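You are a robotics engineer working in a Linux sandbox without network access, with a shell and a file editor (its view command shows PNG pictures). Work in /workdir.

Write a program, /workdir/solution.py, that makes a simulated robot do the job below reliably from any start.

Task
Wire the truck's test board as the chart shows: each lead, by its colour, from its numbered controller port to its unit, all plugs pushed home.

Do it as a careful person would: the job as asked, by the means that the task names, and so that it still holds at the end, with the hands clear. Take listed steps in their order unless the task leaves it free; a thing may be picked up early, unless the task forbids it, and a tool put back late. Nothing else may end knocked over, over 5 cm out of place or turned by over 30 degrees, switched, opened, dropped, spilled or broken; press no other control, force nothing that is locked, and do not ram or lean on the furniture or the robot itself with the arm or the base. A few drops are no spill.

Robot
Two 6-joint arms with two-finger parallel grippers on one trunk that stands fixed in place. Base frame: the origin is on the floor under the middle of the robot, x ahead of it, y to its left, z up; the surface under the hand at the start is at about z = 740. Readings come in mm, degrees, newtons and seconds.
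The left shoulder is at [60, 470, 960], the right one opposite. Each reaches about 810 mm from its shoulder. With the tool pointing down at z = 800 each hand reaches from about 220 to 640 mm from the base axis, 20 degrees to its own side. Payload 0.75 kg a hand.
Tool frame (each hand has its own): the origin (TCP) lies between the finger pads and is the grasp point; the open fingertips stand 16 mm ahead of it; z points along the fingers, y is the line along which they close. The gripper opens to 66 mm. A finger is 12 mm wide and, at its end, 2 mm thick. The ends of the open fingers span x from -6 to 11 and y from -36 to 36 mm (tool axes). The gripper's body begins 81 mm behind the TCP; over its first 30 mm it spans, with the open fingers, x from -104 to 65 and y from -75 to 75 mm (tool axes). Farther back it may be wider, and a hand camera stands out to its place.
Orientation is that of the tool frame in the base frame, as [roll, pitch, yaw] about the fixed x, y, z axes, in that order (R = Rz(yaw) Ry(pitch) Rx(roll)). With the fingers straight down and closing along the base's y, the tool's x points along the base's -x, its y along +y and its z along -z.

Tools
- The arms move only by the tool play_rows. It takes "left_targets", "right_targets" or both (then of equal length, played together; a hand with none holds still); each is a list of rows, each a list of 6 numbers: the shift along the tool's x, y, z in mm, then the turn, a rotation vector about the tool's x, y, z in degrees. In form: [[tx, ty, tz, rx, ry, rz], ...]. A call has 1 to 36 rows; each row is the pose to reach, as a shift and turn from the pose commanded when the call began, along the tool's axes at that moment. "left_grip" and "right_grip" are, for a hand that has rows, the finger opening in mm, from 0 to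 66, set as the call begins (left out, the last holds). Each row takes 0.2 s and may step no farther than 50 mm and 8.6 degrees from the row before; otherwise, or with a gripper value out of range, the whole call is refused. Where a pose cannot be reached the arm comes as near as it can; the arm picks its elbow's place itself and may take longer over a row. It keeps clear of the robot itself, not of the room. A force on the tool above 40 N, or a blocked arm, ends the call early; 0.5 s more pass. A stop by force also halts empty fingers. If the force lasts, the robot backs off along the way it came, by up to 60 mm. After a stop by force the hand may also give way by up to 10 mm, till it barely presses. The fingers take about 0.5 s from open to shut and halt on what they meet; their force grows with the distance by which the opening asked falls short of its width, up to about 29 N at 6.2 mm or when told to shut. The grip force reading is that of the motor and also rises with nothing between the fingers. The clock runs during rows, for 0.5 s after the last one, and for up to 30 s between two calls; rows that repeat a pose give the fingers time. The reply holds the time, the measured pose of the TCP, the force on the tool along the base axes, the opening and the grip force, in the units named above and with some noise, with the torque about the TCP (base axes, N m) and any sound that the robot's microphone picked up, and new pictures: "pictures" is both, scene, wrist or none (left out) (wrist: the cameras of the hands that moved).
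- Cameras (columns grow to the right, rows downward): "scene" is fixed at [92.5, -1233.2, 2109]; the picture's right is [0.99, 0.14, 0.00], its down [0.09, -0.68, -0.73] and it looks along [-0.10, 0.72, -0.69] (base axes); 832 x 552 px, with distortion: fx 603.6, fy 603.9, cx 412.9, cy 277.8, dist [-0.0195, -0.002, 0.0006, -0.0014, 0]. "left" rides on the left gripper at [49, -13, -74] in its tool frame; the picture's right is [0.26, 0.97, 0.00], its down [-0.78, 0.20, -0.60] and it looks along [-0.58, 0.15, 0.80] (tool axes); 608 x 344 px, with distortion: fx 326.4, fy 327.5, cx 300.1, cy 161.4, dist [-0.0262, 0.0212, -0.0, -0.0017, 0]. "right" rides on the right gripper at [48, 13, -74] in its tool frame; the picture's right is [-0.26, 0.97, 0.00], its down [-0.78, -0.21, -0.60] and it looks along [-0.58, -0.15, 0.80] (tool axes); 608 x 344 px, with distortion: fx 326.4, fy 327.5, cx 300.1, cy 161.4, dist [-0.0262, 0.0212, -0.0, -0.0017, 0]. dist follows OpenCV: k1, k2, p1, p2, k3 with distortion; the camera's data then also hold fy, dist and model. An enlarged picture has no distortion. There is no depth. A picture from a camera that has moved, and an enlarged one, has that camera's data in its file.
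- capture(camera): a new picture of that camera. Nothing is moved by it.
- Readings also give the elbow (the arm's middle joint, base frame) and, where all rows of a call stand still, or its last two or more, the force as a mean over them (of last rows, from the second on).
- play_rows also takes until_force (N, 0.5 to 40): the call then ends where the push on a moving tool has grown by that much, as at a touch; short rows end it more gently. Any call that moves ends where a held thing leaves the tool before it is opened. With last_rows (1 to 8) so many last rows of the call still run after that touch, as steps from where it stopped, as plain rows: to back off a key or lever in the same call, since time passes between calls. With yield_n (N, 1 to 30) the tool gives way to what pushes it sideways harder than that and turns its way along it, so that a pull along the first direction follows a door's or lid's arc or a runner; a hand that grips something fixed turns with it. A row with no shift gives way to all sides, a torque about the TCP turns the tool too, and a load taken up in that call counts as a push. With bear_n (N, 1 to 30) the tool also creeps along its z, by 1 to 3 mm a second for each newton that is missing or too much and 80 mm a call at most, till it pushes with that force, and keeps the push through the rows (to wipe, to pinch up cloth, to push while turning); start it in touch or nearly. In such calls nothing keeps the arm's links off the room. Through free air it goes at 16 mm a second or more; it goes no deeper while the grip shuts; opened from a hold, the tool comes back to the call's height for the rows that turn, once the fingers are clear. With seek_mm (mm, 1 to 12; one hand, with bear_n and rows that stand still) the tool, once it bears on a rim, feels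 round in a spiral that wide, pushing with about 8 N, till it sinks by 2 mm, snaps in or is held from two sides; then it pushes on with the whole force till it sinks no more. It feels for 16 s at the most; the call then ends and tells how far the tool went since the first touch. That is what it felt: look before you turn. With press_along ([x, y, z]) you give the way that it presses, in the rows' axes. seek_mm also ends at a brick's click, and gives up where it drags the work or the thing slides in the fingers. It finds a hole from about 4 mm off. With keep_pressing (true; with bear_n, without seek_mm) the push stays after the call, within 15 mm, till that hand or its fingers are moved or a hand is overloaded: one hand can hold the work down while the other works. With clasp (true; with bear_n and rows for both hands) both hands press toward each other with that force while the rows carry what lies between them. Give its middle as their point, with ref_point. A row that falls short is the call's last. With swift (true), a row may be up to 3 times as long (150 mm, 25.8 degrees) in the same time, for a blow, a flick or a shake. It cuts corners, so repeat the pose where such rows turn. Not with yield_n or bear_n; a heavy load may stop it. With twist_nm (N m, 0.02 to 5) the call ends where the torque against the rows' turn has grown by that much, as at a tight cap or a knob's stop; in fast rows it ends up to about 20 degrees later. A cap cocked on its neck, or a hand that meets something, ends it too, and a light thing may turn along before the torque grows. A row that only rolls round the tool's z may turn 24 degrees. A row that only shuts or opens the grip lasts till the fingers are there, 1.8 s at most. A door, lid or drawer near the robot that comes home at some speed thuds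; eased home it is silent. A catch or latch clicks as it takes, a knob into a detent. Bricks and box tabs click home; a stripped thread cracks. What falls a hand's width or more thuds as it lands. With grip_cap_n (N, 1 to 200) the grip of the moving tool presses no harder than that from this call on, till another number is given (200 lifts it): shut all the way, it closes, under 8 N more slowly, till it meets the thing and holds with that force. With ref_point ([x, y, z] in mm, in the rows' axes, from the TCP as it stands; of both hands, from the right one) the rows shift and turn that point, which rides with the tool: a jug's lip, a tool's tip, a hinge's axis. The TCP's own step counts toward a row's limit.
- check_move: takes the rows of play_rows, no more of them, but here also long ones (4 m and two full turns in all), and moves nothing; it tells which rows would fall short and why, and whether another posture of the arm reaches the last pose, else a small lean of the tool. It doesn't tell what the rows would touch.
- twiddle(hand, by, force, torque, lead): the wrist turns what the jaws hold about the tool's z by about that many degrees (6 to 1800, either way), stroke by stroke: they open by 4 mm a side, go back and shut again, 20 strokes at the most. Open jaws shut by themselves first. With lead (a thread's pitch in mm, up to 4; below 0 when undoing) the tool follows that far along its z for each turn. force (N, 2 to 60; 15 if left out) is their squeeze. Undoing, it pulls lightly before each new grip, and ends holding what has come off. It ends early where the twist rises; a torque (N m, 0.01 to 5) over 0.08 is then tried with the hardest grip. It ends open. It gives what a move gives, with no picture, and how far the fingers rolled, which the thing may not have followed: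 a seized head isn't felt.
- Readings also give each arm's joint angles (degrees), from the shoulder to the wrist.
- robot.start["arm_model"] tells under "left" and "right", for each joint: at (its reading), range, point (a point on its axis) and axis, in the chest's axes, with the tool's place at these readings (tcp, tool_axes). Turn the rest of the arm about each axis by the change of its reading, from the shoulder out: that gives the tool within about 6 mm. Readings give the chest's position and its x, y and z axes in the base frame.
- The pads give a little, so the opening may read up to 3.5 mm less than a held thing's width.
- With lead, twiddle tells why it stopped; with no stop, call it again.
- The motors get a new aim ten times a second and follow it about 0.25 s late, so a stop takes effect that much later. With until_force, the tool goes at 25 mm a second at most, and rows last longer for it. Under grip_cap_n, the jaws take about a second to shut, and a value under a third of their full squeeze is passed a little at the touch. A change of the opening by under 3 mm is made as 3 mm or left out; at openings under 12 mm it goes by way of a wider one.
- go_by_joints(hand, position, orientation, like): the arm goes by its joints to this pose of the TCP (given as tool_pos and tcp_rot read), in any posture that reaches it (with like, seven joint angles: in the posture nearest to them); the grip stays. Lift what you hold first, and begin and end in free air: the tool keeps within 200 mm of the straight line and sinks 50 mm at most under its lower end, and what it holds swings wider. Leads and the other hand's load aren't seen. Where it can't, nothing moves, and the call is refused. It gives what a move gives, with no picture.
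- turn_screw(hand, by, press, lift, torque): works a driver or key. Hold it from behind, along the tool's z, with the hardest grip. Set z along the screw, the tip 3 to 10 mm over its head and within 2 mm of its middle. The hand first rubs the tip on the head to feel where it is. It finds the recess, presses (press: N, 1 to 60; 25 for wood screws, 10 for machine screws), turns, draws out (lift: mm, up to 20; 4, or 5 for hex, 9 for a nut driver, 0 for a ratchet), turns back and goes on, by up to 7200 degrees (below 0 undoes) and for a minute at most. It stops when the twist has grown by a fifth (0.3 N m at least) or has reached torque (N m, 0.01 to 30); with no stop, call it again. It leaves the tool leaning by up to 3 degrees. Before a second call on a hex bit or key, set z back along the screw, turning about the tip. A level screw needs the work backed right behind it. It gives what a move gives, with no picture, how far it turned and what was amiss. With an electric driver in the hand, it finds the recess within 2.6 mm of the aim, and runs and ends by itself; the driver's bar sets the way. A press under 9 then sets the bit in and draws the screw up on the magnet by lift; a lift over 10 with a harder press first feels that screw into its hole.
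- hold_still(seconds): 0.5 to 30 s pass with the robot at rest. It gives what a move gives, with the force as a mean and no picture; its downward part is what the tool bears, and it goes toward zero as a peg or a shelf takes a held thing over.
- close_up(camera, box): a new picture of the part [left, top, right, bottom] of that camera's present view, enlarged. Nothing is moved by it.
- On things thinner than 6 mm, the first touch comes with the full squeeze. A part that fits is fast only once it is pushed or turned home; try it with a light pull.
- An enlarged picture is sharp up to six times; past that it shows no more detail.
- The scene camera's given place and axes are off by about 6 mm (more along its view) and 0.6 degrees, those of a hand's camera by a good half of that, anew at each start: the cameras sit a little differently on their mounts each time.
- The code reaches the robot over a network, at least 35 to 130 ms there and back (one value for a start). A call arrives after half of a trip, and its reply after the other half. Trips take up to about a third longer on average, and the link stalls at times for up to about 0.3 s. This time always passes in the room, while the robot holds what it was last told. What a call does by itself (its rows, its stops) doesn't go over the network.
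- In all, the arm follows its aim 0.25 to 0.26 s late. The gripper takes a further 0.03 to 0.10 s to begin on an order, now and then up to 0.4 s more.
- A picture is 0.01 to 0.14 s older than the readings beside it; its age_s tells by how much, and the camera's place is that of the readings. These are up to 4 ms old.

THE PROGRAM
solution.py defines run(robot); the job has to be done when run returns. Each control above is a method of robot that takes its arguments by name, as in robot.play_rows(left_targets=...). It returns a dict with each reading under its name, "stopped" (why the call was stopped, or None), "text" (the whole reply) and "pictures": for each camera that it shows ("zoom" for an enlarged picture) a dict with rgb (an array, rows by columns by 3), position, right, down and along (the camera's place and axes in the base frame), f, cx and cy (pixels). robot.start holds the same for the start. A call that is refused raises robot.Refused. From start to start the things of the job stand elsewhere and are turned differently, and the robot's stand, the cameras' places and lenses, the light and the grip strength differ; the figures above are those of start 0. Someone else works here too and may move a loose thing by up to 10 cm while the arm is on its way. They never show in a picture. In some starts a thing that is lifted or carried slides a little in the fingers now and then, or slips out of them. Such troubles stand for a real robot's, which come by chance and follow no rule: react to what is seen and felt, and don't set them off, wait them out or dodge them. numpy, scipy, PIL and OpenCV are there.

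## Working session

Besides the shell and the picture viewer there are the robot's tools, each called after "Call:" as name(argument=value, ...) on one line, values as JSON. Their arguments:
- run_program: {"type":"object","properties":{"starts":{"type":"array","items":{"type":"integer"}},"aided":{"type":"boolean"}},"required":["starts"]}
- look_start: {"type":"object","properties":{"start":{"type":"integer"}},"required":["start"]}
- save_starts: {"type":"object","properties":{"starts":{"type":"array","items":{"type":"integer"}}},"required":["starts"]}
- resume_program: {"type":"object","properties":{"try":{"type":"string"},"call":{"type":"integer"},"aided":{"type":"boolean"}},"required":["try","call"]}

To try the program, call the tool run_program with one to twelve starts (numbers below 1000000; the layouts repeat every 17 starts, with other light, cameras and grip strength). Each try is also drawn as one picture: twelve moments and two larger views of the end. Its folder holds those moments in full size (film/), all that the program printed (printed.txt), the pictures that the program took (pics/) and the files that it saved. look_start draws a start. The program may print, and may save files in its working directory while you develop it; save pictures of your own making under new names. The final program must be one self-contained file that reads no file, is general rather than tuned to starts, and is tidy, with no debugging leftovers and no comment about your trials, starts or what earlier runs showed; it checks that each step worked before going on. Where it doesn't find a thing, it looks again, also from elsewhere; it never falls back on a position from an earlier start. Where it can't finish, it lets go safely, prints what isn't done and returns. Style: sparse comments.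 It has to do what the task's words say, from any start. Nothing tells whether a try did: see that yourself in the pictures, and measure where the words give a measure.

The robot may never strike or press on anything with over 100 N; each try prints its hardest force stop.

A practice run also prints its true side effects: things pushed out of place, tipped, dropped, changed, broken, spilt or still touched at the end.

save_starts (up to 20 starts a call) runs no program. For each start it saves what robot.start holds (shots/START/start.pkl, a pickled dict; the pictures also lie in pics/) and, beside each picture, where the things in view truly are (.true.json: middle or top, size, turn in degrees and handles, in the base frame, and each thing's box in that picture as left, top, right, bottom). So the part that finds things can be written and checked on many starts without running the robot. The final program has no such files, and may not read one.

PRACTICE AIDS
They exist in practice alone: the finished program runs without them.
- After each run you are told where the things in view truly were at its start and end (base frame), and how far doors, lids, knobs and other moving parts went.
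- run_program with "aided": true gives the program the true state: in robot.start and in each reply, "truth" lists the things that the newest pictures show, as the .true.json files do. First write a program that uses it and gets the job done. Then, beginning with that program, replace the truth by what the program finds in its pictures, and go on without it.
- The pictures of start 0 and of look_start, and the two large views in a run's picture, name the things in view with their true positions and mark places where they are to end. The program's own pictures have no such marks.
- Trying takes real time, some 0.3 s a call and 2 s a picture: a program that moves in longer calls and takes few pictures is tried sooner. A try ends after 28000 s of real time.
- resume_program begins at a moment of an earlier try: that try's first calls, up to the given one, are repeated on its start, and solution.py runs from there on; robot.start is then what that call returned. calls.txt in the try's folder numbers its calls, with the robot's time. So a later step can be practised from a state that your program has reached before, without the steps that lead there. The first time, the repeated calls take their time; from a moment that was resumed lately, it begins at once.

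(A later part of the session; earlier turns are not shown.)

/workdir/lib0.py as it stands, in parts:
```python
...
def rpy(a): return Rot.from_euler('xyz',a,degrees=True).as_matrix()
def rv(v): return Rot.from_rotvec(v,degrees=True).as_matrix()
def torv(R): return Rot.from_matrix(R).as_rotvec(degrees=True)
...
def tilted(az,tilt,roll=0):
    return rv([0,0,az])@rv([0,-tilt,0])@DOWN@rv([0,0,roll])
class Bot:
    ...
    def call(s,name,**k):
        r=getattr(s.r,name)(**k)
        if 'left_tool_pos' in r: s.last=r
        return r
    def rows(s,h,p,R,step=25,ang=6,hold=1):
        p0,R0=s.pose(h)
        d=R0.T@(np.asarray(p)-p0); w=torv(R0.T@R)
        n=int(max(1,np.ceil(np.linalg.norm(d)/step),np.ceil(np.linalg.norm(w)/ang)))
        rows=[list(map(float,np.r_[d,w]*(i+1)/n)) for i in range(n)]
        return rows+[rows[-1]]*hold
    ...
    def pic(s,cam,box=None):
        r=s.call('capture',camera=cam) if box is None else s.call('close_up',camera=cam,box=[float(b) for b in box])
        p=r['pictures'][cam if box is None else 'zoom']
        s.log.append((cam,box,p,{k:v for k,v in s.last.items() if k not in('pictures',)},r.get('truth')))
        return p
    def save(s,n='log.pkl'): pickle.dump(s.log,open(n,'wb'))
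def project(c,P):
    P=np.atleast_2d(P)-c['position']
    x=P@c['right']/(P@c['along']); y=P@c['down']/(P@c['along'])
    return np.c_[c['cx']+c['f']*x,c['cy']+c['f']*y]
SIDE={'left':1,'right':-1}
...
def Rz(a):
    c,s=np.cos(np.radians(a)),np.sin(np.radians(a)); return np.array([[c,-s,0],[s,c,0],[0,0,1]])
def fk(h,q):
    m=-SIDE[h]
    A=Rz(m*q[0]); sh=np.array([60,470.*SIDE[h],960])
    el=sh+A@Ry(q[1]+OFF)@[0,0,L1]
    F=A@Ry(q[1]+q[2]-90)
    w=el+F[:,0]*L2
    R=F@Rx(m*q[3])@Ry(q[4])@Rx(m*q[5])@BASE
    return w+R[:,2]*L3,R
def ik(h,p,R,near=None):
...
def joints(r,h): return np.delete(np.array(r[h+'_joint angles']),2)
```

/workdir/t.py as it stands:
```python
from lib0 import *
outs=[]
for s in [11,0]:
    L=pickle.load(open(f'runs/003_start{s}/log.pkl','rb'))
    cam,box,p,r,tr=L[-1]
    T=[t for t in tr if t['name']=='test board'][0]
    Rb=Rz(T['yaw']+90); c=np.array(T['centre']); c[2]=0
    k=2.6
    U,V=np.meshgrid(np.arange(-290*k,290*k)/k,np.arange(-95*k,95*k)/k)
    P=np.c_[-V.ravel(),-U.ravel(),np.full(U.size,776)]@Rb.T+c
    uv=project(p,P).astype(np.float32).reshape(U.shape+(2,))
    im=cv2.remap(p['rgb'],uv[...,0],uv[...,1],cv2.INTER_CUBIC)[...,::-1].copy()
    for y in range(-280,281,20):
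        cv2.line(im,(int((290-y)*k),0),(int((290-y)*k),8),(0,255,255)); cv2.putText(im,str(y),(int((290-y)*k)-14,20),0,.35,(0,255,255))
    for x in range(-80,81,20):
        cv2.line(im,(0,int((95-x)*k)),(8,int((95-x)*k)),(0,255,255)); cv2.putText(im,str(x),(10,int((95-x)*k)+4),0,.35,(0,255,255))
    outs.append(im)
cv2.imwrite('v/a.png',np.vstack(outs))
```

View /workdir/v/a.png

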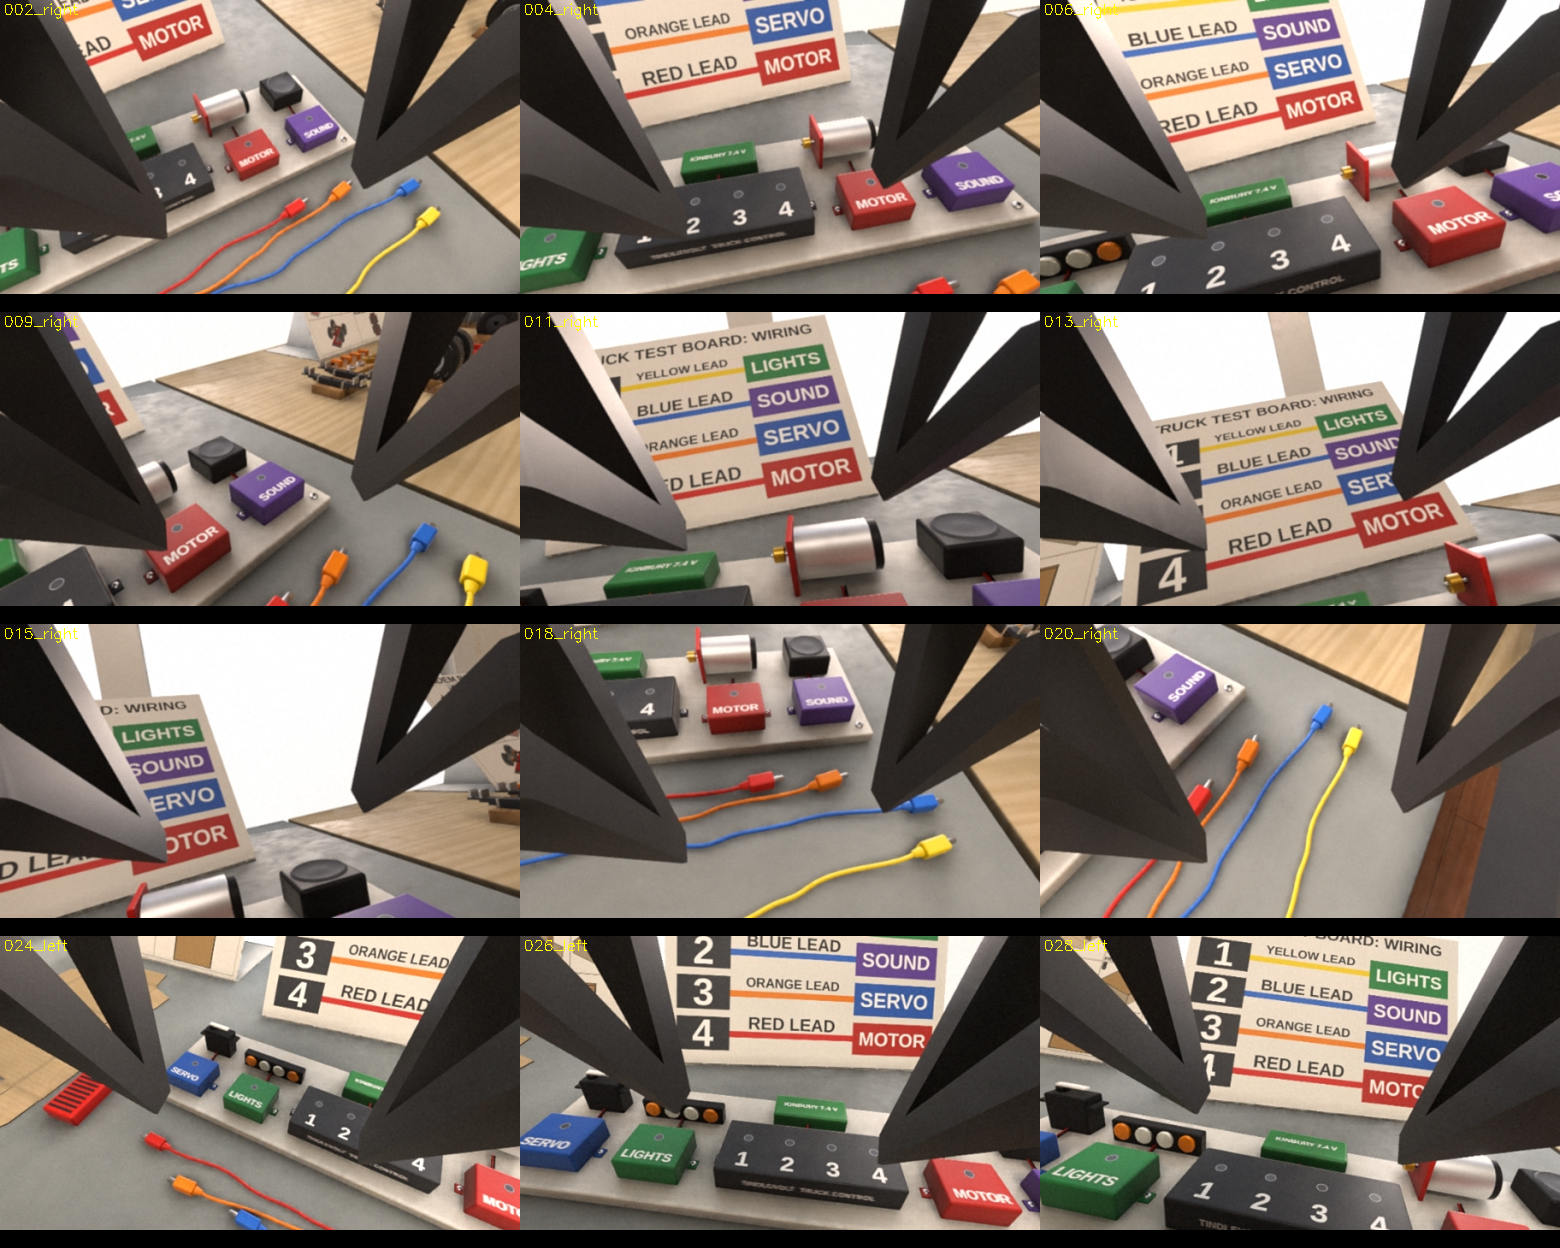

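```bash
cd /workdir; sed -i "s/    T=\[t for t in tr if t\['name'\]=='test board'\]\[0\]/    T=[t for l in L for t in (l[4] or []) if t['name']=='test board'][0]/" t.py; python3 t.py && echo ok
```

```text
ok
```

View /workdir/v/a.png

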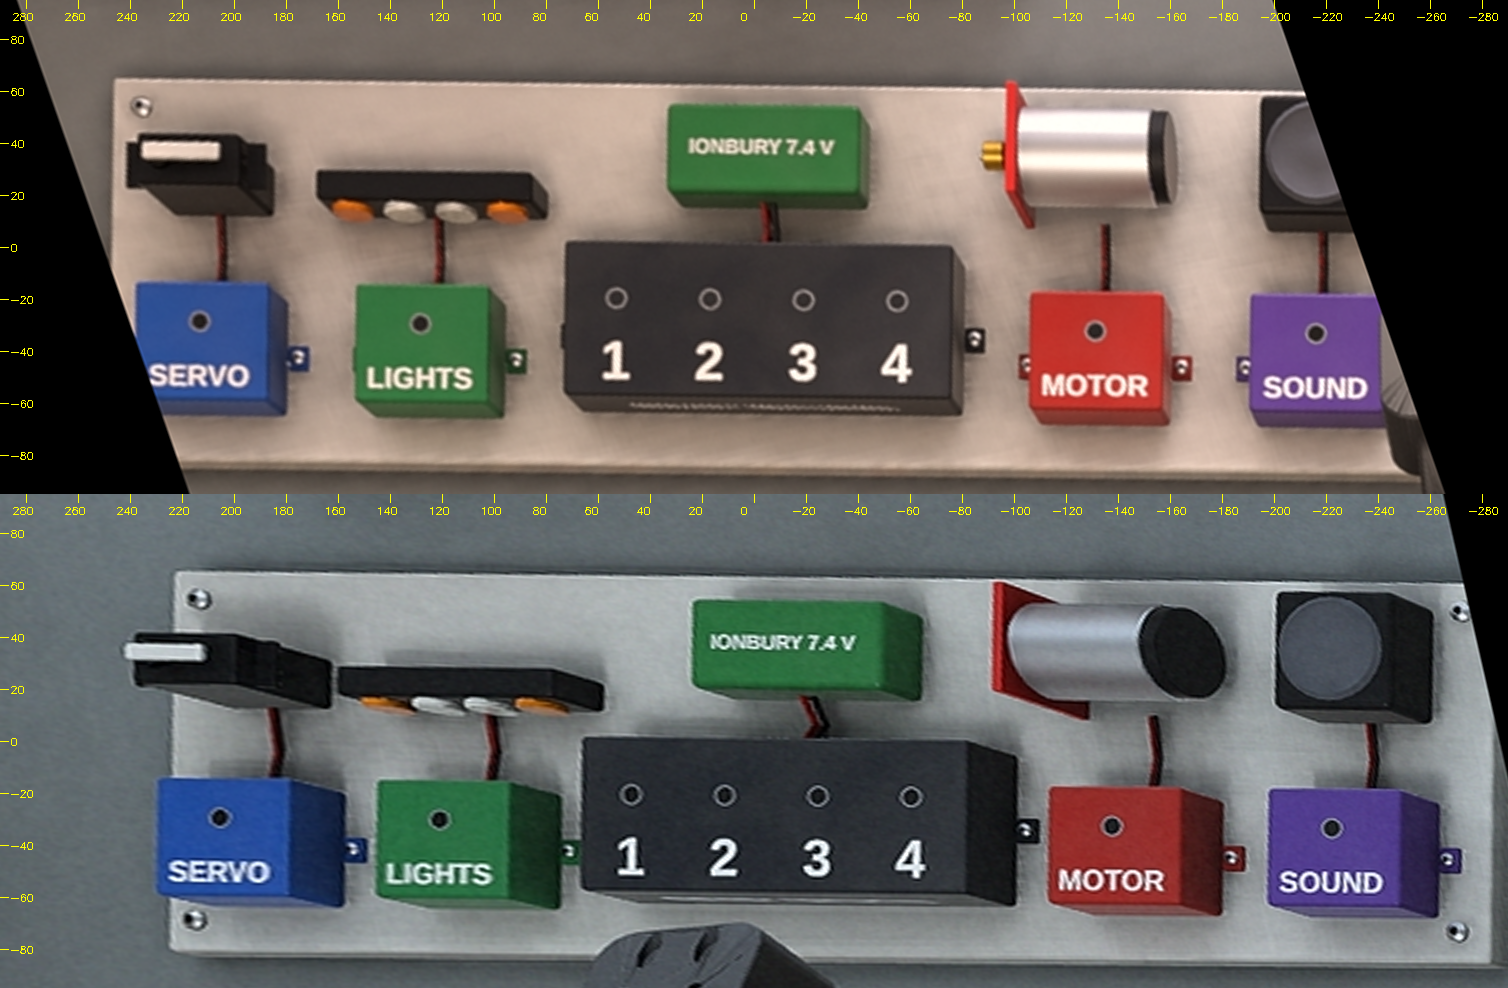

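```bash
cd /workdir; cat > ba0.py <<'E'
from lib0 import *
from scipy.optimize import least_squares
from scipy.ndimage import map_coordinates
import sys
class Cam:
    def __init__(s,p):
        s.pos=np.array(p['position'],float)
        R=np.c_[p['right'],p['down'],p['along']]; u,_,v=np.linalg.svd(R); s.R=u@v
        s.f,s.cx,s.cy=p['f'],p['cx'],p['cy']; s.rgb=p['rgb']
        if 'dist' in p:
            K=np.array([[p['f'],0,s.cx],[0,p['fy'],s.cy],[0,0,1]]); K2=K.copy(); K2[1,1]=s.f
            s.rgb=cv2.undistort(s.rgb,K,np.array(p['dist']),None,K2)
    def moved(s,x):
        c=object.__new__(Cam); c.__dict__=dict(s.__dict__); c.pos=s.pos+x[:3]; c.R=rv(x[3:])@s.R; return c
    def px(s,P):
        Q=(np.asarray(P)-s.pos)@s.R
        return Q[...,:2]/np.maximum(Q[...,2:],1)*s.f+[s.cx,s.cy]
    def at(s,uv,img=None):
        img=s.rgb if img is None else img
        sh=uv.shape[:-1]; uv=uv.reshape(-1,sh[-1],2).astype(np.float32)
        return cv2.remap(img.astype(np.float32),uv[...,0],uv[...,1],cv2.INTER_LINEAR,borderValue=(np.nan,)*3).reshape(sh+img.shape[2:])
names=['zb','zc','zu','cx0','cx1','cy','ux0','ux1','uy','u1','u2','px','pp','sx','bx','by']
G0=np.array([12,36,34,-58,2,74,-60,-14,24,130,215,-20,36,-30,75,260.])
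def boxes(G):
    zb,zc,zu,cx0,cx1,cy,ux0,ux1,uy,u1,u2,px,pp,sx,bx,by=G
    B=[([cx0,-cy,zb],[cx1,cy,zc])]+[([ux0,y-uy,zb],[ux1,y+uy,zu]) for y in (u2,u1,-u1,-u2)]+[([-bx,-by,0],[bx,by,zb])]
    S=[[px,pp*k,zc] for k in (1.5,.5,-.5,-1.5)]+[[sx,y,zu] for y in (u2,u1,-u1,-u2)]
    return np.array(B,float),np.array(S,float)
def hidden(B,P,eye):
    d=eye-P; o=P+d/np.linalg.norm(d,axis=1)[:,None]*1.0
    t0=(B[:,None,0]+.2-o)/d; t1=(B[:,None,1]-.2-o)/d
    a=np.minimum(t0,t1).max(2); b=np.maximum(t0,t1).min(2)
    return ((a<b)&(b>0)).any(0)
def edge_samples(B,eye):
    out=[]
    for i,(lo,hi) in enumerate(B):
        front=np.array([eye<lo,eye>hi])
        for ax in range(3):
            a,b=(ax+1)%3,(ax+2)%3
            for sa in (0,1):
                for sb in (0,1):
                    if front[sa,a]==front[sb,b]: continue
                    L=hi[ax]-lo[ax]
                    for t in np.linspace(4/L,1-4/L,max(2,int(L/5))):
                        f=np.zeros(3); f[ax]=t; f[a]=sa; f[b]=sb; out.append(np.r_[i,ax,f])
    return np.array(out)
def epts(B,E):
    i=E[:,0].astype(int); return B[i,0]+(B[i,1]-B[i,0])*E[:,2:]
def measure(c,G,rng):
    B,S=boxes(G); E=edge_samples(B,c.pos); P=epts(B,E)
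    k=~hidden(B,P,c.pos)&((P-c.pos)@c.R[:,2]>30); E,P=E[k],P[k]
    u=c.px(P); t=c.px(P+np.eye(3)[E[:,1].astype(int)])-u; n=np.c_[-t[:,1],t[:,0]]; n/=np.linalg.norm(n,axis=1)[:,None]
    o=np.arange(-rng-1,rng+1.01,.5)
    prof=np.sqrt(c.at(u[:,None]+o[None,:,None]*n[:,None])+4)
    g=np.linalg.norm(prof[:,4:]-prof[:,:-4],axis=2); ok=np.isfinite(g).all(1); g=np.nan_to_num(g)
    j=np.clip((g*(1-.3*(o[2:-2]/rng)**2)).argmax(1),1,g.shape[1]-2); r=np.arange(len(j))
    a,b,d=g[r,j-1],g[r,j],g[r,j+1]; sub=np.clip(.5*(a-d)/np.minimum(a-2*b+d,-1e-6),-1,1)
    ok&=b>1.2
    m=u+(o[2:-2][j]+sub*.5)[:,None]*n
    rings=[]
    for i,s in enumerate(S):
        g1=np.arange(-12,12.01,.25); X,Y=np.meshgrid(g1,g1,indexing='ij')
        if (s-c.pos)@c.R[:,2]<40 or c.pos[2]-s[2]<.25*np.linalg.norm(s-c.pos): continue
        im=c.at(c.px(s+np.dstack([X,Y,0*X])))
        if not np.isfinite(im).all(): continue
        w=im.min(2); rr=np.hypot(X,Y)[24:-24,24:-24]
        T=np.exp(-.5*((rr-3.7)/.55)**2).astype(np.float32)
        sc=cv2.matchTemplate(w,T,cv2.TM_CCOEFF_NORMED); sc=cv2.resize(sc,None,fx=5,fy=5,interpolation=cv2.INTER_CUBIC)
        a,b=np.unravel_index(sc.argmax(),sc.shape)
        if sc.max()>.55: rings.append(np.r_[i,c.px(s+[(a-2)/20-6,(b-2)/20-6,0]),sc.max()])
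    return E[ok],m[ok],n[ok],np.array(rings).reshape(-1,4)
def resid(c,G,M):
    B,S=boxes(G); E,m,n,Rg=M
    return np.r_[((c.px(epts(B,E))-m)*n).sum(1),4*(c.px(S[Rg[:,0].astype(int)])-Rg[:,1:3]).ravel()]
def draw(c,G,M=None):
    im=cv2.resize(c.rgb[...,::-1],None,fx=2,fy=2); B,S=boxes(G); E=edge_samples(B,c.pos); P=epts(B,E); P=P[~hidden(B,P,c.pos)]
    for u in np.r_[c.px(P),c.px(S)]:
        if np.abs(u).max()<2000: cv2.circle(im,(int(u[0]*2+1),int(u[1]*2+1)),2,(0,255,255),-1)
    return im[::-1,::-1]
def load(s,run='003'):
    L=pickle.load(open(f'runs/{run}_start{s}/log.pkl','rb'))
    T=[t for l in L for t in (l[4] or []) if t['name']=='test board'][0]
    Rb=Rz(T['yaw']+90); o=np.array(T['centre']); o[2]=740
    out=[]
    for cam,box,p,r,tr in L:
        c=Cam(p); c.pos=Rb.T@(c.pos-o); c.R=Rb.T@c.R; out.append((cam,c,r))
    return out,Rb,o
if __name__=='__main__':
    ims=[]
    for s in [0,2,11]:
        C,Rb,o=load(s)
        for k in [1,2,10,11]:
            ims.append(cv2.resize(draw(C[k][1],G0),None,fx=.33,fy=.33,interpolation=cv2.INTER_AREA))
    cv2.imwrite('v/a.png',np.vstack([np.hstack(ims[i:i+4]) for i in range(0,12,4)]))
E
python3 ba0.py && echo ok
```

```text
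ok
```

View /workdir/v/a.png

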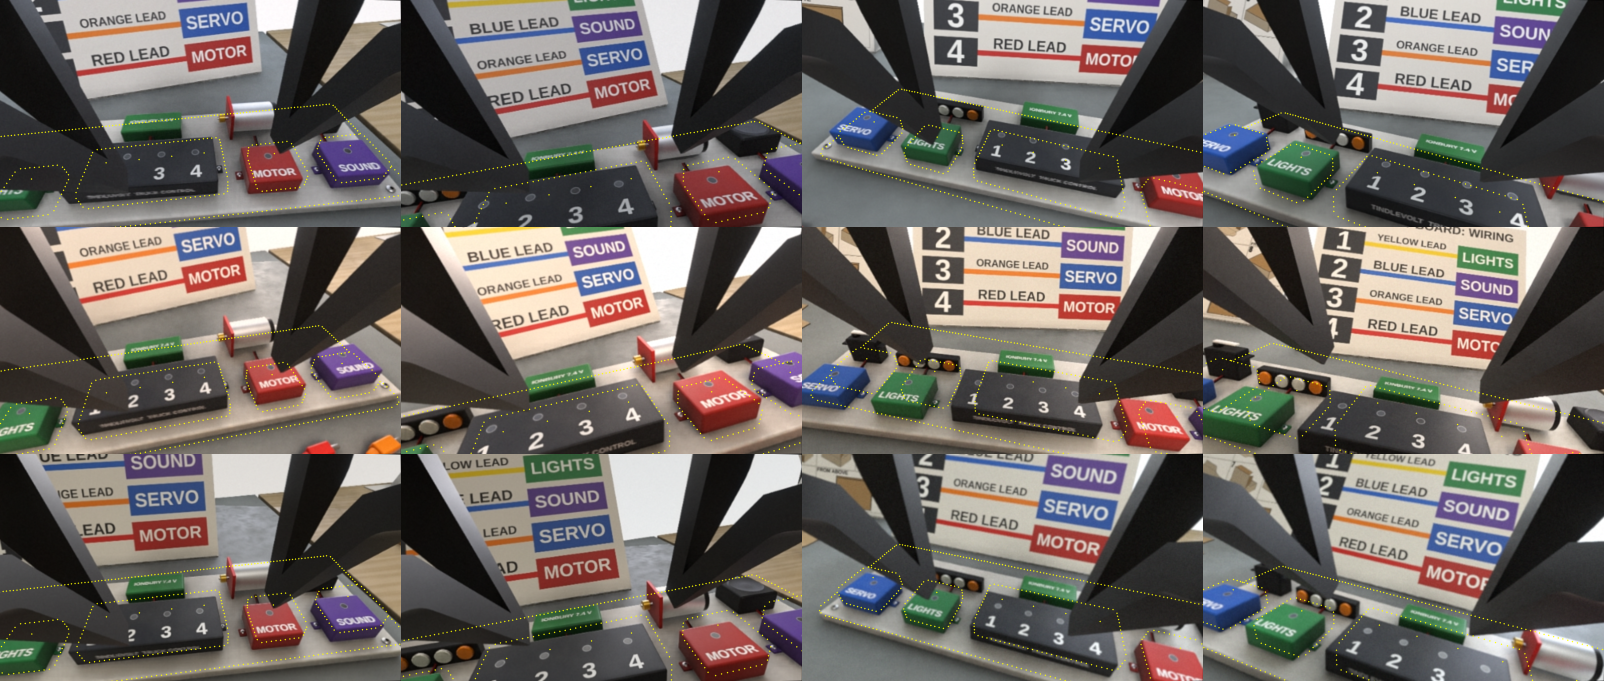

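```bash
cd /workdir; cat > ba1.py <<'E'
from ba0 import *
HUE=dict(red=0,orange=25,yellow=52,green=135,blue=215,purple=265)
def classes(rgb):
    im=cv2.GaussianBlur(rgb,(0,0),.8).astype(np.float32)
    hsv=cv2.cvtColor(im/255,cv2.COLOR_RGB2HSV); H,S,V=cv2.split(hsv)
    out={}
    for n,(lo,hi,s) in dict(red=(-20,12,.55),green=(100,170,.35),blue=(200,235,.5),purple=(245,300,.33)).items():
        out[n]=(((H-lo)%360<hi-lo)&(S>s)&(V>.12)).astype(np.float32)
    return out
def coarse(c,G):
    B,S=boxes(G); K=classes(c.rgb); best=(-1e9,None)
    for roll in (-4,0,4):
      for dz in (-12,0,12):
        d=c.moved(np.r_[c.R[:,2]*dz,c.R[:,2]*roll]); sc=0
        for n,(lo,hi) in zip(['blue','green','red','purple'],B[1:5]):
            P=np.array([[x,y,z] for x in (lo[0],hi[0]) for y in (lo[1],hi[1]) for z in (lo[2],hi[2])])
            if ((P-d.pos)@d.R[:,2]).min()<20: continue
            u=(d.px(P)+[80,80])/2; T=np.zeros((252,384),np.float32)
            cv2.fillConvexPoly(T,cv2.convexHull(u.round().astype(np.int32)),1)
            T=T*1.5-.5*cv2.dilate(T,np.ones((11,11)))
            sc=sc+cv2.matchTemplate(T,cv2.resize(K[n],None,fx=.5,fy=.5,interpolation=cv2.INTER_AREA),cv2.TM_CCORR)
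        if np.isscalar(sc): continue
        a,b=np.unravel_index(sc.argmax(),sc.shape)
        if sc.max()>best[0]:
            du=-(np.array([b,a])*2-80)
            w=d.R@np.degrees([du[1]/c.f,-du[0]/c.f,0])*.85
            best=(sc.max(),d.moved(np.r_[0,0,0,w]))
    return best
def refine(c,c0,G,rngs=(14,10,7,5,3,3)):
    for rng in rngs:
        M=measure(c,G,rng)
        if len(M[0])<20: return None,None
        def f(x):
            d=c.moved(x); return np.r_[resid(d,G,M),(d.pos-c0.pos)/10,torv(d.R@c0.R.T)/3]
        x=least_squares(f,np.zeros(6),loss='cauchy',f_scale=max(.7,rng/4)).x; c=c.moved(x)
    return c,M
if __name__=='__main__':
    V=[]
    for s in [0,2,11]:
        C,Rb,o=load(s)
        for k in [0,1,2,3,7,9,10,11,12,16]:
            cam,c0,r=C[k]
            sc,c=coarse(c0,G0); c,M=refine(c,c0,G0)
            V.append([s,k,cam,c0,c,r])
    G=G0.copy()
    for it in range(4):
        Ms=[measure(v[4],G,3) for v in V]
        good=[i for i,v in enumerate(V) if (np.abs(resid(v[4],G,Ms[i]))<1.2).mean()>.45]
        def f(x):
            g=x[:len(G)]
            return np.concatenate([resid(V[i][4].moved(x[len(G)+6*j:len(G)+6*j+6]),g,Ms[i]) for j,i in enumerate(good)]+[[(g[12]-36)*1000,(g[11]+20)*1000]])
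        x=least_squares(f,np.r_[G,np.zeros(6*len(good))],loss='cauchy',f_scale=.7,max_nfev=15).x
        G=x[:len(G)]
        for j,i in enumerate(good): V[i][4]=V[i][4].moved(x[len(G)+6*j:len(G)+6*j+6])
        print(len(good),dict(zip(names,G.round(1).tolist())))
        for v in V: v[4]=refine(v[4],v[3],G,(7,5,3))[0]
    for s,k,cam,c0,c,r in V:
        M=measure(c,G,3); e=resid(c,G,M)
        print(s,k,cam[0],(c.pos-c0.pos).round(1),torv(c.R@c0.R.T).round(1),len(M[0]),len(M[3]),(np.abs(e)<1).mean().round(2))
    pickle.dump((V,G),open('ba.pkl','wb'))
    ims=[cv2.resize(draw(v[4],G),None,fx=.33,fy=.33,interpolation=cv2.INTER_AREA) for v in V[:20]]
    cv2.imwrite('v/a.png',np.vstack([np.hstack(ims[i:i+4]) for i in range(0,20,4)]))
E
time python3 ba1.py
```

```text
30 {'zb': 13.8, 'zc': 38.5, 'zu': 35.0, 'cx0': -55.7, 'cx1': 1.5, 'cy': 74.2, 'ux0': -58.5, 'ux1': -13.9, 'uy': 25.2, 'u1': 130.5, 'u2': 216.1, 'px': -20.0, 'pp': 36.0, 'sx': -28.5, 'bx': 74.6, 'by': 260.2}
30 {'zb': 13.4, 'zc': 38.4, 'zu': 34.5, 'cx0': -55.3, 'cx1': 1.6, 'cy': 74.3, 'ux0': -58.4, 'ux1': -13.7, 'uy': 25.4, 'u1': 130.7, 'u2': 216.3, 'px': -20.0, 'pp': 36.0, 'sx': -28.2, 'bx': 74.9, 'by': 260.4}
30 {'zb': 13.4, 'zc': 38.4, 'zu': 34.6, 'cx0': -55.3, 'cx1': 1.5, 'cy': 74.3, 'ux0': -58.4, 'ux1': -13.8, 'uy': 25.4, 'u1': 130.7, 'u2': 216.4, 'px': -20.0, 'pp': 36.0, 'sx': -28.3, 'bx': 74.9, 'by': 260.3}
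30 {'zb': 13.3, 'zc': 38.3, 'zu': 34.5, 'cx0': -55.3, 'cx1': 1.5, 'cy': 74.3, 'ux0': -58.4, 'ux1': -13.8, 'uy': 25.4, 'u1': 130.6, 'u2': 216.3, 'px': -20.0, 'pp': 36.0, 'sx': -28.3, 'bx': 74.9, 'by': 260.3}
0 0 r [  3.1 -10.7  -3. ] [-1.4  1.   2.7] 268 4 0.72
0 1 r [ 7.4 -7.5 -3.2] [-1.8  0.8  1.3] 280 5 0.86
0 2 r [10.1 -9.9 -1.9] [-2.2  0.6  0.8] 147 5 0.77
0 3 r [  7.  -11.4  -2.6] [-2.1  1.   0.9] 143 2 0.84
0 7 r [  5.9 -10.1  -3.5] [-0.7  1.1  1.8] 260 4 0.88
0 9 l [-9.7 14.   5. ] [-2.5  2.2 -5.7] 300 4 0.67
0 10 l [-2.   9.7 -1.3] [-0.3  2.  -3.8] 291 4 0.89
0 11 l [-0.3 12.  -2.9] [ 1.2  2.3 -3. ] 209 6 0.84
0 12 l [-4.7  8.9 -0.2] [-0.3  3.3 -3. ] 164 3 0.86
0 16 l [-14.4   5.5 -20.1] [ 0.1 -1.5 -4. ] 238 1 0.52
2 0 r [-0.9 -1.9 -5.7] [ 0.4  0.7 -0.5] 307 3 0.77
2 1 r [ 2.1 -2.6 -5.8] [ 0.6  0.7 -0.7] 286 6 0.81
2 2 r [ 4.3 -5.  -5.5] [ 0.7  0.7 -0.7] 187 5 0.85
2 3 r [24.5  4.3 13.3] [-0.3  7.7 -4. ] 158 2 0.41
2 7 r [-0.7 -6.1 -5.9] [ 1.   0.6 -0.7] 240 3 0.89
2 9 l [-13.2  -9.5 -13.1] [ 0.6 -6.2 -3.6] 316 4 0.87
2 10 l [-10.4 -12.   -9.4] [ 0.7 -5.8 -4.9] 314 7 0.92
2 11 l [-10.4 -15.6  -4.3] [ 0.5 -4.9 -6.1] 199 5 0.83
2 12 l [ -8.6 -11.7  -5.9] [ 0.6 -4.6 -5.8] 203 3 0.9
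2 16 l [-12.5  -5.5 -13.2] [ 0.3 -5.5 -5.5] 266 4 0.74
11 0 r [-7.5 -8.3  8.4] [-1.2 -1.3  1.9] 277 3 0.54
11 1 r [-1.   0.4  0.1] [-2.1 -1.9  0.3] 282 5 0.87
11 2 r [51.8  9.7 13.8] [-4.9 11.5 -3.8] 137 0 0.55
11 3 r [ -7.3 -21.1  -6.1] [ 4.8 -5.3  1.4] 121 1 0.6
11 7 r [-41.2 -32.9 -42.6] [  2.1 -12.9   5.3] 204 1 0.51
11 9 l [-6.3 -8.1  0.9] [ 1.2 -3.5  1.9] 293 3 0.9
11 10 l [-7.3 -9.5  2.6] [ 0.4 -3.2  1.4] 287 6 0.85
11 11 l [37.5 -8.5 42.1] [-1.3 12.1  0.4] 180 1 0.57
11 12 l [ -3.4 -10.4   3.8] [ 0.4 -3.8  0. ] 186 2 0.86
11 16 l [-31.9  -2.6 -16.1] [ 0.4 -7.6  0.2] 202 0 0.59
real	0m48.560s
user	1m0.369s
sys	0m0.567s
```

```bash
cd /workdir; cat > t.py <<'E'
from ba1 import *
V,G=pickle.load(open('ba.pkl','rb'))
for s in [0,2,11]:
    C,Rb,o=load(s)
    for h in ['right','left']:
        D=[]
        for ss,k,cam,c0,c,r in V:
            if ss!=s or cam!=h: continue
            M=measure(c,G,3); e=resid(c,G,M)
            if (np.abs(e)<1).mean()<.7: continue
            p,R=np.array(r[h+'_tool_pos']),rpy(r[h+'_tcp_rot']); q=ik(h,p,R,joints(r,h))
            cp=R.T@(Rb@c0.pos+o-p); cR=R.T@Rb@c0.R
            D.append((q,cp,cR,Rb@c.pos+o,Rb@c.R))
        if len(D)<3: continue
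        def f(x):
            out=[]
            for q,cp,cR,P,Q in D:
                p,R=fk(h,q+x[:6]); out+=[p+R@(cp+x[6:9])-P,3*torv(R@cR@Q.T)]
            return np.r_[np.concatenate(out),x[:6]/3,x[6:9]/2]
        r=least_squares(f,np.zeros(9)); print(s,h,len(D),r.x,'cam',D[0][1]); e=r.fun[:-9].reshape(-1,6); print('  rms',e.std(0)/[1,1,1,3,3,3])
E
python3 t.py
```

```text
0 right 5 [-0.76 -0.05 -0.24  0.09  1.76 -2.72 -2.36 -1.22  5.24] cam [ 48.3   14.12 -73.77]
  rms [1.06 1.18 0.45 0.22 0.09 0.35]
0 left 3 [-1.08 -0.6   1.23  2.57 -0.18 -5.29  1.18  0.63  0.51] cam [ 49.39 -12.85 -71.85]
  rms [0.64 0.47 0.76 0.04 0.16 0.1 ]
2 right 4 [-0.53 -0.52  1.21  0.88 -0.88  0.04  0.91 -0.87  4.63] cam [ 48.87  13.48 -73.76]
  rms [1.05 1.25 0.2  0.23 0.07 0.23]
2 left 5 [ 3.14 -0.67  0.8  -5.62 -2.57  0.84  2.85 -2.29  8.64] cam [ 48.92 -13.38 -71.79]
  rms [1.6  0.36 0.88 0.38 0.26 0.19]
11 left 3 [ 1.78 -0.41 -0.08 -3.45 -0.54  3.74  1.43 -0.17  0.2 ] cam [ 48.13 -13.15 -72.3 ]
  rms [0.43 0.33 0.21 0.18 0.05 0.26]
```

```bash
cd /workdir; cat > lib1.py <<'E'
class Arm:
    def __init__(s,b,h,dq=np.zeros(6)):
        s.b,s.h,s.dq=b,h,np.array(dq,float); s.cmd=None
        s.lag=np.array([[.17,2.6,.9,.6,.45,.3],[-.17,.25,-.2,-.3,-.4,-.5]])
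    @property
    def q(s):
        r=s.b.last; q=joints(r,s.h); k=ik(s.h,*s.b.pose(s.h),q)
        return q if k is None or np.abs(k-q).max()>1 else k
    def pose(s): return fk(s.h,s.q+s.dq)
    def solve(s,p,R,near=None):
        return ik(s.h,p,R,(s.q if near is None else near)+s.dq)-s.dq
    def aim(s,q):
        d=q-s.q; c=q-s.lag[(d>0).astype(int),np.arange(6)]
        if s.cmd is not None: c=np.where(np.abs(d)<[.02,.02,.02,.1,.06,.15],s.cmd,c)
        return c
    def learn(s,q0):
        d=s.q-q0
        for j in range(6):
            if abs(d[j])>.15: s.lag[int(d[j]>0),j]=s.q[j]-s.cmd[j]
    def rec(s,tag,r,q=None):
        s.b.trace.append((s.h,tag,None if s.cmd is None else s.cmd.copy(),s.q,q,{k:v for k,v in r.items() if k!='pictures'}))
    def jump(s,q):
        c=s.aim(q); p,R=fk(s.h,c); q0=s.q
        r=s.b.call('go_by_joints',hand=s.h,position=p.tolist(),orientation=Rot.from_matrix(R).as_euler('xyz',degrees=True).tolist(),like=np.insert(c,2,0).tolist())
        s.cmd=c; s.rec('jump',r,q); return r
    def play(s,cs,grip=None,**k):
        p0,R0=fk(s.h,s.cmd); rows=[]
        for c in cs:
            p,R=fk(s.h,c); rows.append(np.r_[R0.T@(p-p0),torv(R0.T@R)].tolist())
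        k[s.h+'_targets']=rows
        if grip is not None: k[s.h+'_grip']=grip
        r=s.b.call('play_rows',**k); s.cmd=cs[-1]; return r
    def step(s,q,size=12,hold=1,**k):
        c=s.aim(q); q0=s.q; p0,R0=fk(s.h,s.cmd); p,R=fk(s.h,c)
        n=int(max(1,np.ceil(np.linalg.norm(p-p0)/size),np.ceil(np.abs(c-s.cmd).max()/4)))
        c0=np.where(c==s.cmd,c,c-(q-q0))
        r=s.play([c0+(c-c0)*(i+1)/n for i in range(n)]+[c]*hold,**k); s.learn(q0); s.rec('step',r,q); return r
    def settle(s,p,R,tol=.4,n=4,**k):
        q=s.solve(p,R); es=[]
        for i in range(n):
            r=s.step(q,**k); e=s.pose()[0]-p; es.append(round(float(np.linalg.norm(e)),1))
            if es[-1]<tol: break
        print('settle',es); return r
    def grip(s,g,n=3,**k):
        r=s.play([s.cmd]*n,grip=g,**k); s.rec('grip',r); return r
def look(eye_target,az,tilt,dist,h,roll=0):
    R=tilted(az,tilt,roll); al=np.array([-.58,.15*SIDE[h],.8]); cp=np.array([49,-13*SIDE[h],-74.])
    return np.asarray(eye_target)-R@(cp+al*dist),R
def truth(r,name): return [t for t in r.get('truth',[]) if t['name']==name]
E
cat lib0.py lib1.py > solution.py; cat >> solution.py <<'E'
def run(robot):
    b=Bot(robot); b.trace=[]
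    A=Arm(b,'right',[-0.76,-0.05,-0.24,0.09,1.76,-2.72]); Bm=Arm(b,'left',[-1.08,-0.6,1.23,2.57,-0.18,-5.29])
    try:
        P=np.array([411,-120,746.]); az=-125
        R=tilted(az,25); p=P-R@[1,0,11]+[0,0,1]
        p2,R2=look([411,-120,770],-60,10,330,'left'); Bm.jump(Bm.solve(p2,R2))
        A.jump(A.solve(p+[0,0,70],R)); print(A.q)
        A.grip(30)
        A.settle(p+[0,0,30],R); b.pic('right'); b.pic('left')
        for d in ([2,0,0],[0,2,0],[0,0,2],[-1,-1,1],[0,0,0]): A.settle(p+[0,0,30]+d,R)
        A.settle(p+[0,0,6],R); b.pic('right')
        A.settle(p,R); b.pic('right'); b.pic('left',[224,110,384,200])
        r=A.grip(0,5); print(r['right_finger_gap'],r['right_grasp_force']); b.pic('right'); b.pic('left',[224,110,384,200])
        A.settle(p+[0,0,80],R,n=1); b.pic('right'); b.pic('left'); b.pic('scene')
        Rb=Rz(-5); S=np.array([572,-1,740])+Rb@[-28,-130,34.5]
        R=tilted(10,65); p=S+[0,0,20+30]-R@[1,0,11]
        q=A.solve(p+[-30,0,40],R); print(q)
        A.jump(q); A.settle(p,R,n=2); b.pic('right')
        p2,R2=look(S+[0,0,20],-70,20,230,'left'); Bm.jump(Bm.solve(p2,R2)); b.pic('left'); b.pic('left',[224,110,384,200])
        u=project(robot.start['pictures']['scene'],S)[0]
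        b.pic('scene',[u[0]-110,u[1]-80,u[0]+70,u[1]+40])
        print(S,truth(b.call('capture',camera='right'),'red plug'))
    finally:
        b.save(); pickle.dump(b.trace,open('trace.pkl','wb'))
E
```

```text
(no output)
```

Call:
run_program(starts=[0], aided=true)

```text
start 0: the program crashed; ended at 0 s after 1 calls; force stops 0; side effects: none; picture: runs/004_start0/film.png
truly, at the start (base frame, mm): orange lead middle [363.0, 22.0, 743.0]; orange plug middle [376.0, 194.0, 746.0], turned -84.0 degrees; orange plug middle [351.0, -150.0, 746.0], turned -107.0 degrees; yellow lead middle [277.0, 9.0, 743.0]; yellow plug middle [273.0, 182.0, 746.0], turned -79.0 degrees; yellow plug middle [279.0, -163.0, 746.0], turned -108.0 degrees; red lead middle [428.0, 51.0, 743.0]; red plug middle [444.0, 224.0, 746.0], turned -70.0 degrees; red plug middle [411.0, -120.0, 746.0], turned -125.0 degrees; blue lead middle [378.0, -67.0, 743.0]; blue plug middle [408.0, 103.0, 746.0], turned -67.0 degrees; blue plug middle [338.0, -234.0, 746.0], turned -127.0 degrees; test board middle [572.0, -1.0, 768.0], turned -95.0 degrees; printed battery cover middle [430.0, 360.0, 749.0], turned -85.0 degrees
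truly, at the end (base frame, mm): orange lead middle [363.0, 22.0, 743.0]; orange plug middle [376.0, 194.0, 746.0], turned -84.0 degrees; orange plug middle [351.0, -150.0, 746.0], turned -107.0 degrees; yellow lead middle [277.0, 9.0, 743.0]; yellow plug middle [273.0, 182.0, 746.0], turned -79.0 degrees; yellow plug middle [279.0, -163.0, 746.0], turned -108.0 degrees; red lead middle [428.0, 51.0, 743.0]; red plug middle [444.0, 224.0, 746.0], turned -70.0 degrees; red plug middle [411.0, -120.0, 746.0], turned -125.0 degrees; blue lead middle [378.0, -67.0, 743.0]; blue plug middle [408.0, 103.0, 746.0], turned -67.0 degrees; blue plug middle [338.0, -234.0, 746.0], turned -127.0 degrees; test board middle [572.0, -1.0, 768.0], turned -95.0 degrees; printed battery cover middle [430.0, 360.0, 749.0], turned -85.0 degrees
Traceback (most recent call last):
  File "solution.py", line 135, in run
    p2,R2=look([411,-120,770],-60,10,330,'left'); Bm.jump(Bm.solve(p2,R2))
                                                  ~~~~~~~^^^^^^^^^^^^^^^^^
  File "solution.py", line 103, in jump
    r=s.b.call('go_by_joints',hand=s.h,position=p.tolist(),orientation=Rot.from_matrix(R).as_euler('xyz',degrees=True).tolist(),like=np.insert(c,2,0).tolist())
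  File "solution.py", line 17, in call
    r=getattr(s.r,name)(**k)
Refused: it found no way there; nothing moved
```

```bash
cd /workdir; python3 - <<'E'
s=open('solution.py').read()
s=s.replace("""        p2,R2=look([411,-120,770],-60,10,330,'left'); Bm.jump(Bm.solve(p2,R2))
        A.jump(A.solve(p+[0,0,70],R)); print(A.q)
""","""        p2,R2=look([411,-120,770],-60,35,380,'left',-10); print(p2,Bm.solve(p2,R2)); Bm.jump(Bm.solve(p2,R2))
        A.jump(A.solve(p+[0,0,70],R)); print(A.q)
""")
s=s.replace("p2,R2=look(S+[0,0,20],-70,20,230,'left')","p2,R2=look(S+[0,0,20],-65,30,280,'left')")
open('solution.py','w').write(s)
E
```

```text
(no output)
```

Call:
run_program(starts=[0], aided=true)

```text
start 0: the program ran to its end; ended at 56 s after 56 calls; force stops 0; side effects: tw red lead b is still touched; picture: runs/005_start0/film.png
truly, at the start (base frame, mm): orange lead middle [363.0, 22.0, 743.0]; orange plug middle [376.0, 194.0, 746.0], turned -84.0 degrees; orange plug middle [351.0, -150.0, 746.0], turned -107.0 degrees; yellow lead middle [277.0, 9.0, 743.0]; yellow plug middle [273.0, 182.0, 746.0], turned -79.0 degrees; yellow plug middle [279.0, -163.0, 746.0], turned -108.0 degrees; red lead middle [428.0, 51.0, 743.0]; red plug middle [444.0, 224.0, 746.0], turned -70.0 degrees; red plug middle [411.0, -120.0, 746.0], turned -125.0 degrees; blue lead middle [378.0, -67.0, 743.0]; blue plug middle [408.0, 103.0, 746.0], turned -67.0 degrees; blue plug middle [338.0, -234.0, 746.0], turned -127.0 degrees; test board middle [572.0, -1.0, 768.0], turned -95.0 degrees; printed battery cover middle [430.0, 360.0, 749.0], turned -85.0 degrees
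truly, at the end (base frame, mm): orange lead middle [363.0, 22.0, 743.0]; orange plug middle [376.0, 194.0, 746.0], turned -84.0 degrees; orange plug middle [351.0, -150.0, 746.0], turned -107.0 degrees; yellow lead middle [277.0, 9.0, 743.0]; yellow plug middle [273.0, 182.0, 746.0], turned -79.0 degrees; yellow plug middle [279.0, -163.0, 746.0], turned -108.0 degrees; red lead middle [457.0, -49.0, 758.0]; red plug middle [437.0, 108.0, 746.0], turned -3.0 degrees; red plug middle [549.0, -127.0, 827.0], turned -170.0 degrees; blue lead middle [378.0, -67.0, 743.0]; blue plug middle [408.0, 103.0, 746.0], turned -67.0 degrees; blue plug middle [338.0, -234.0, 746.0], turned -127.0 degrees; test board middle [572.0, -1.0, 768.0], turned -95.0 degrees; wiring chart middle [832.0, 9.0, 873.0], turned -84.0 degrees; leaf spring middle [630.0, -474.0, 767.0], turned -90.0 degrees; printed battery cover middle [430.0, 360.0, 749.0], turned -85.0 degrees
truly, parts that move: spares box right front ear turns from 90 (shut) to 0 (open) degrees: -0 at the start, -0 to -0 on the way, -0 at the end
[215.73  72.03 865.97] [ 72.84   9.91 125.76 -38.71  11.61  60.56]
[ 47.16  59.07  41.64  -4.21 102.61 174.45]
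settle [3.9, 3.2, 3.1, 2.2]
settle [2.4, 1.3, 1.6, 2.2]
settle [6.2, 5.9, 1.7, 3.4]
settle [4.4, 4.0, 3.8, 3.5]
settle [3.7, 2.3, 1.8, 10.0]
settle [4.1, 5.2, 7.5, 7.3]
settle [3.9, 0.9, 2.8, 2.0]
settle [5.1, 5.0, 4.9, 4.5]
10.8 29.0
settle [11.8]
[  51.2    31.64  108.68 -113.71   38.15  142.22]
settle [5.8, 0.9]
[ 532.78 -128.06  774.5 ] [{'name': 'red plug', 'centre': [437.0, 108.0, 746.0], 'size': [12.0, 12.0, 40.0], 'yaw': -3.0, 'tilt': 90, 'foot_top_z': [740.0, 752.0]}, {'name': 'red plug', 'centre': [549.0, -127.0, 827.0], 'size': [12.0, 12.0, 40.0], 'yaw': -170.0, 'tilt': 129, 'foot_top_z': [810.0, 845.0]}]
```

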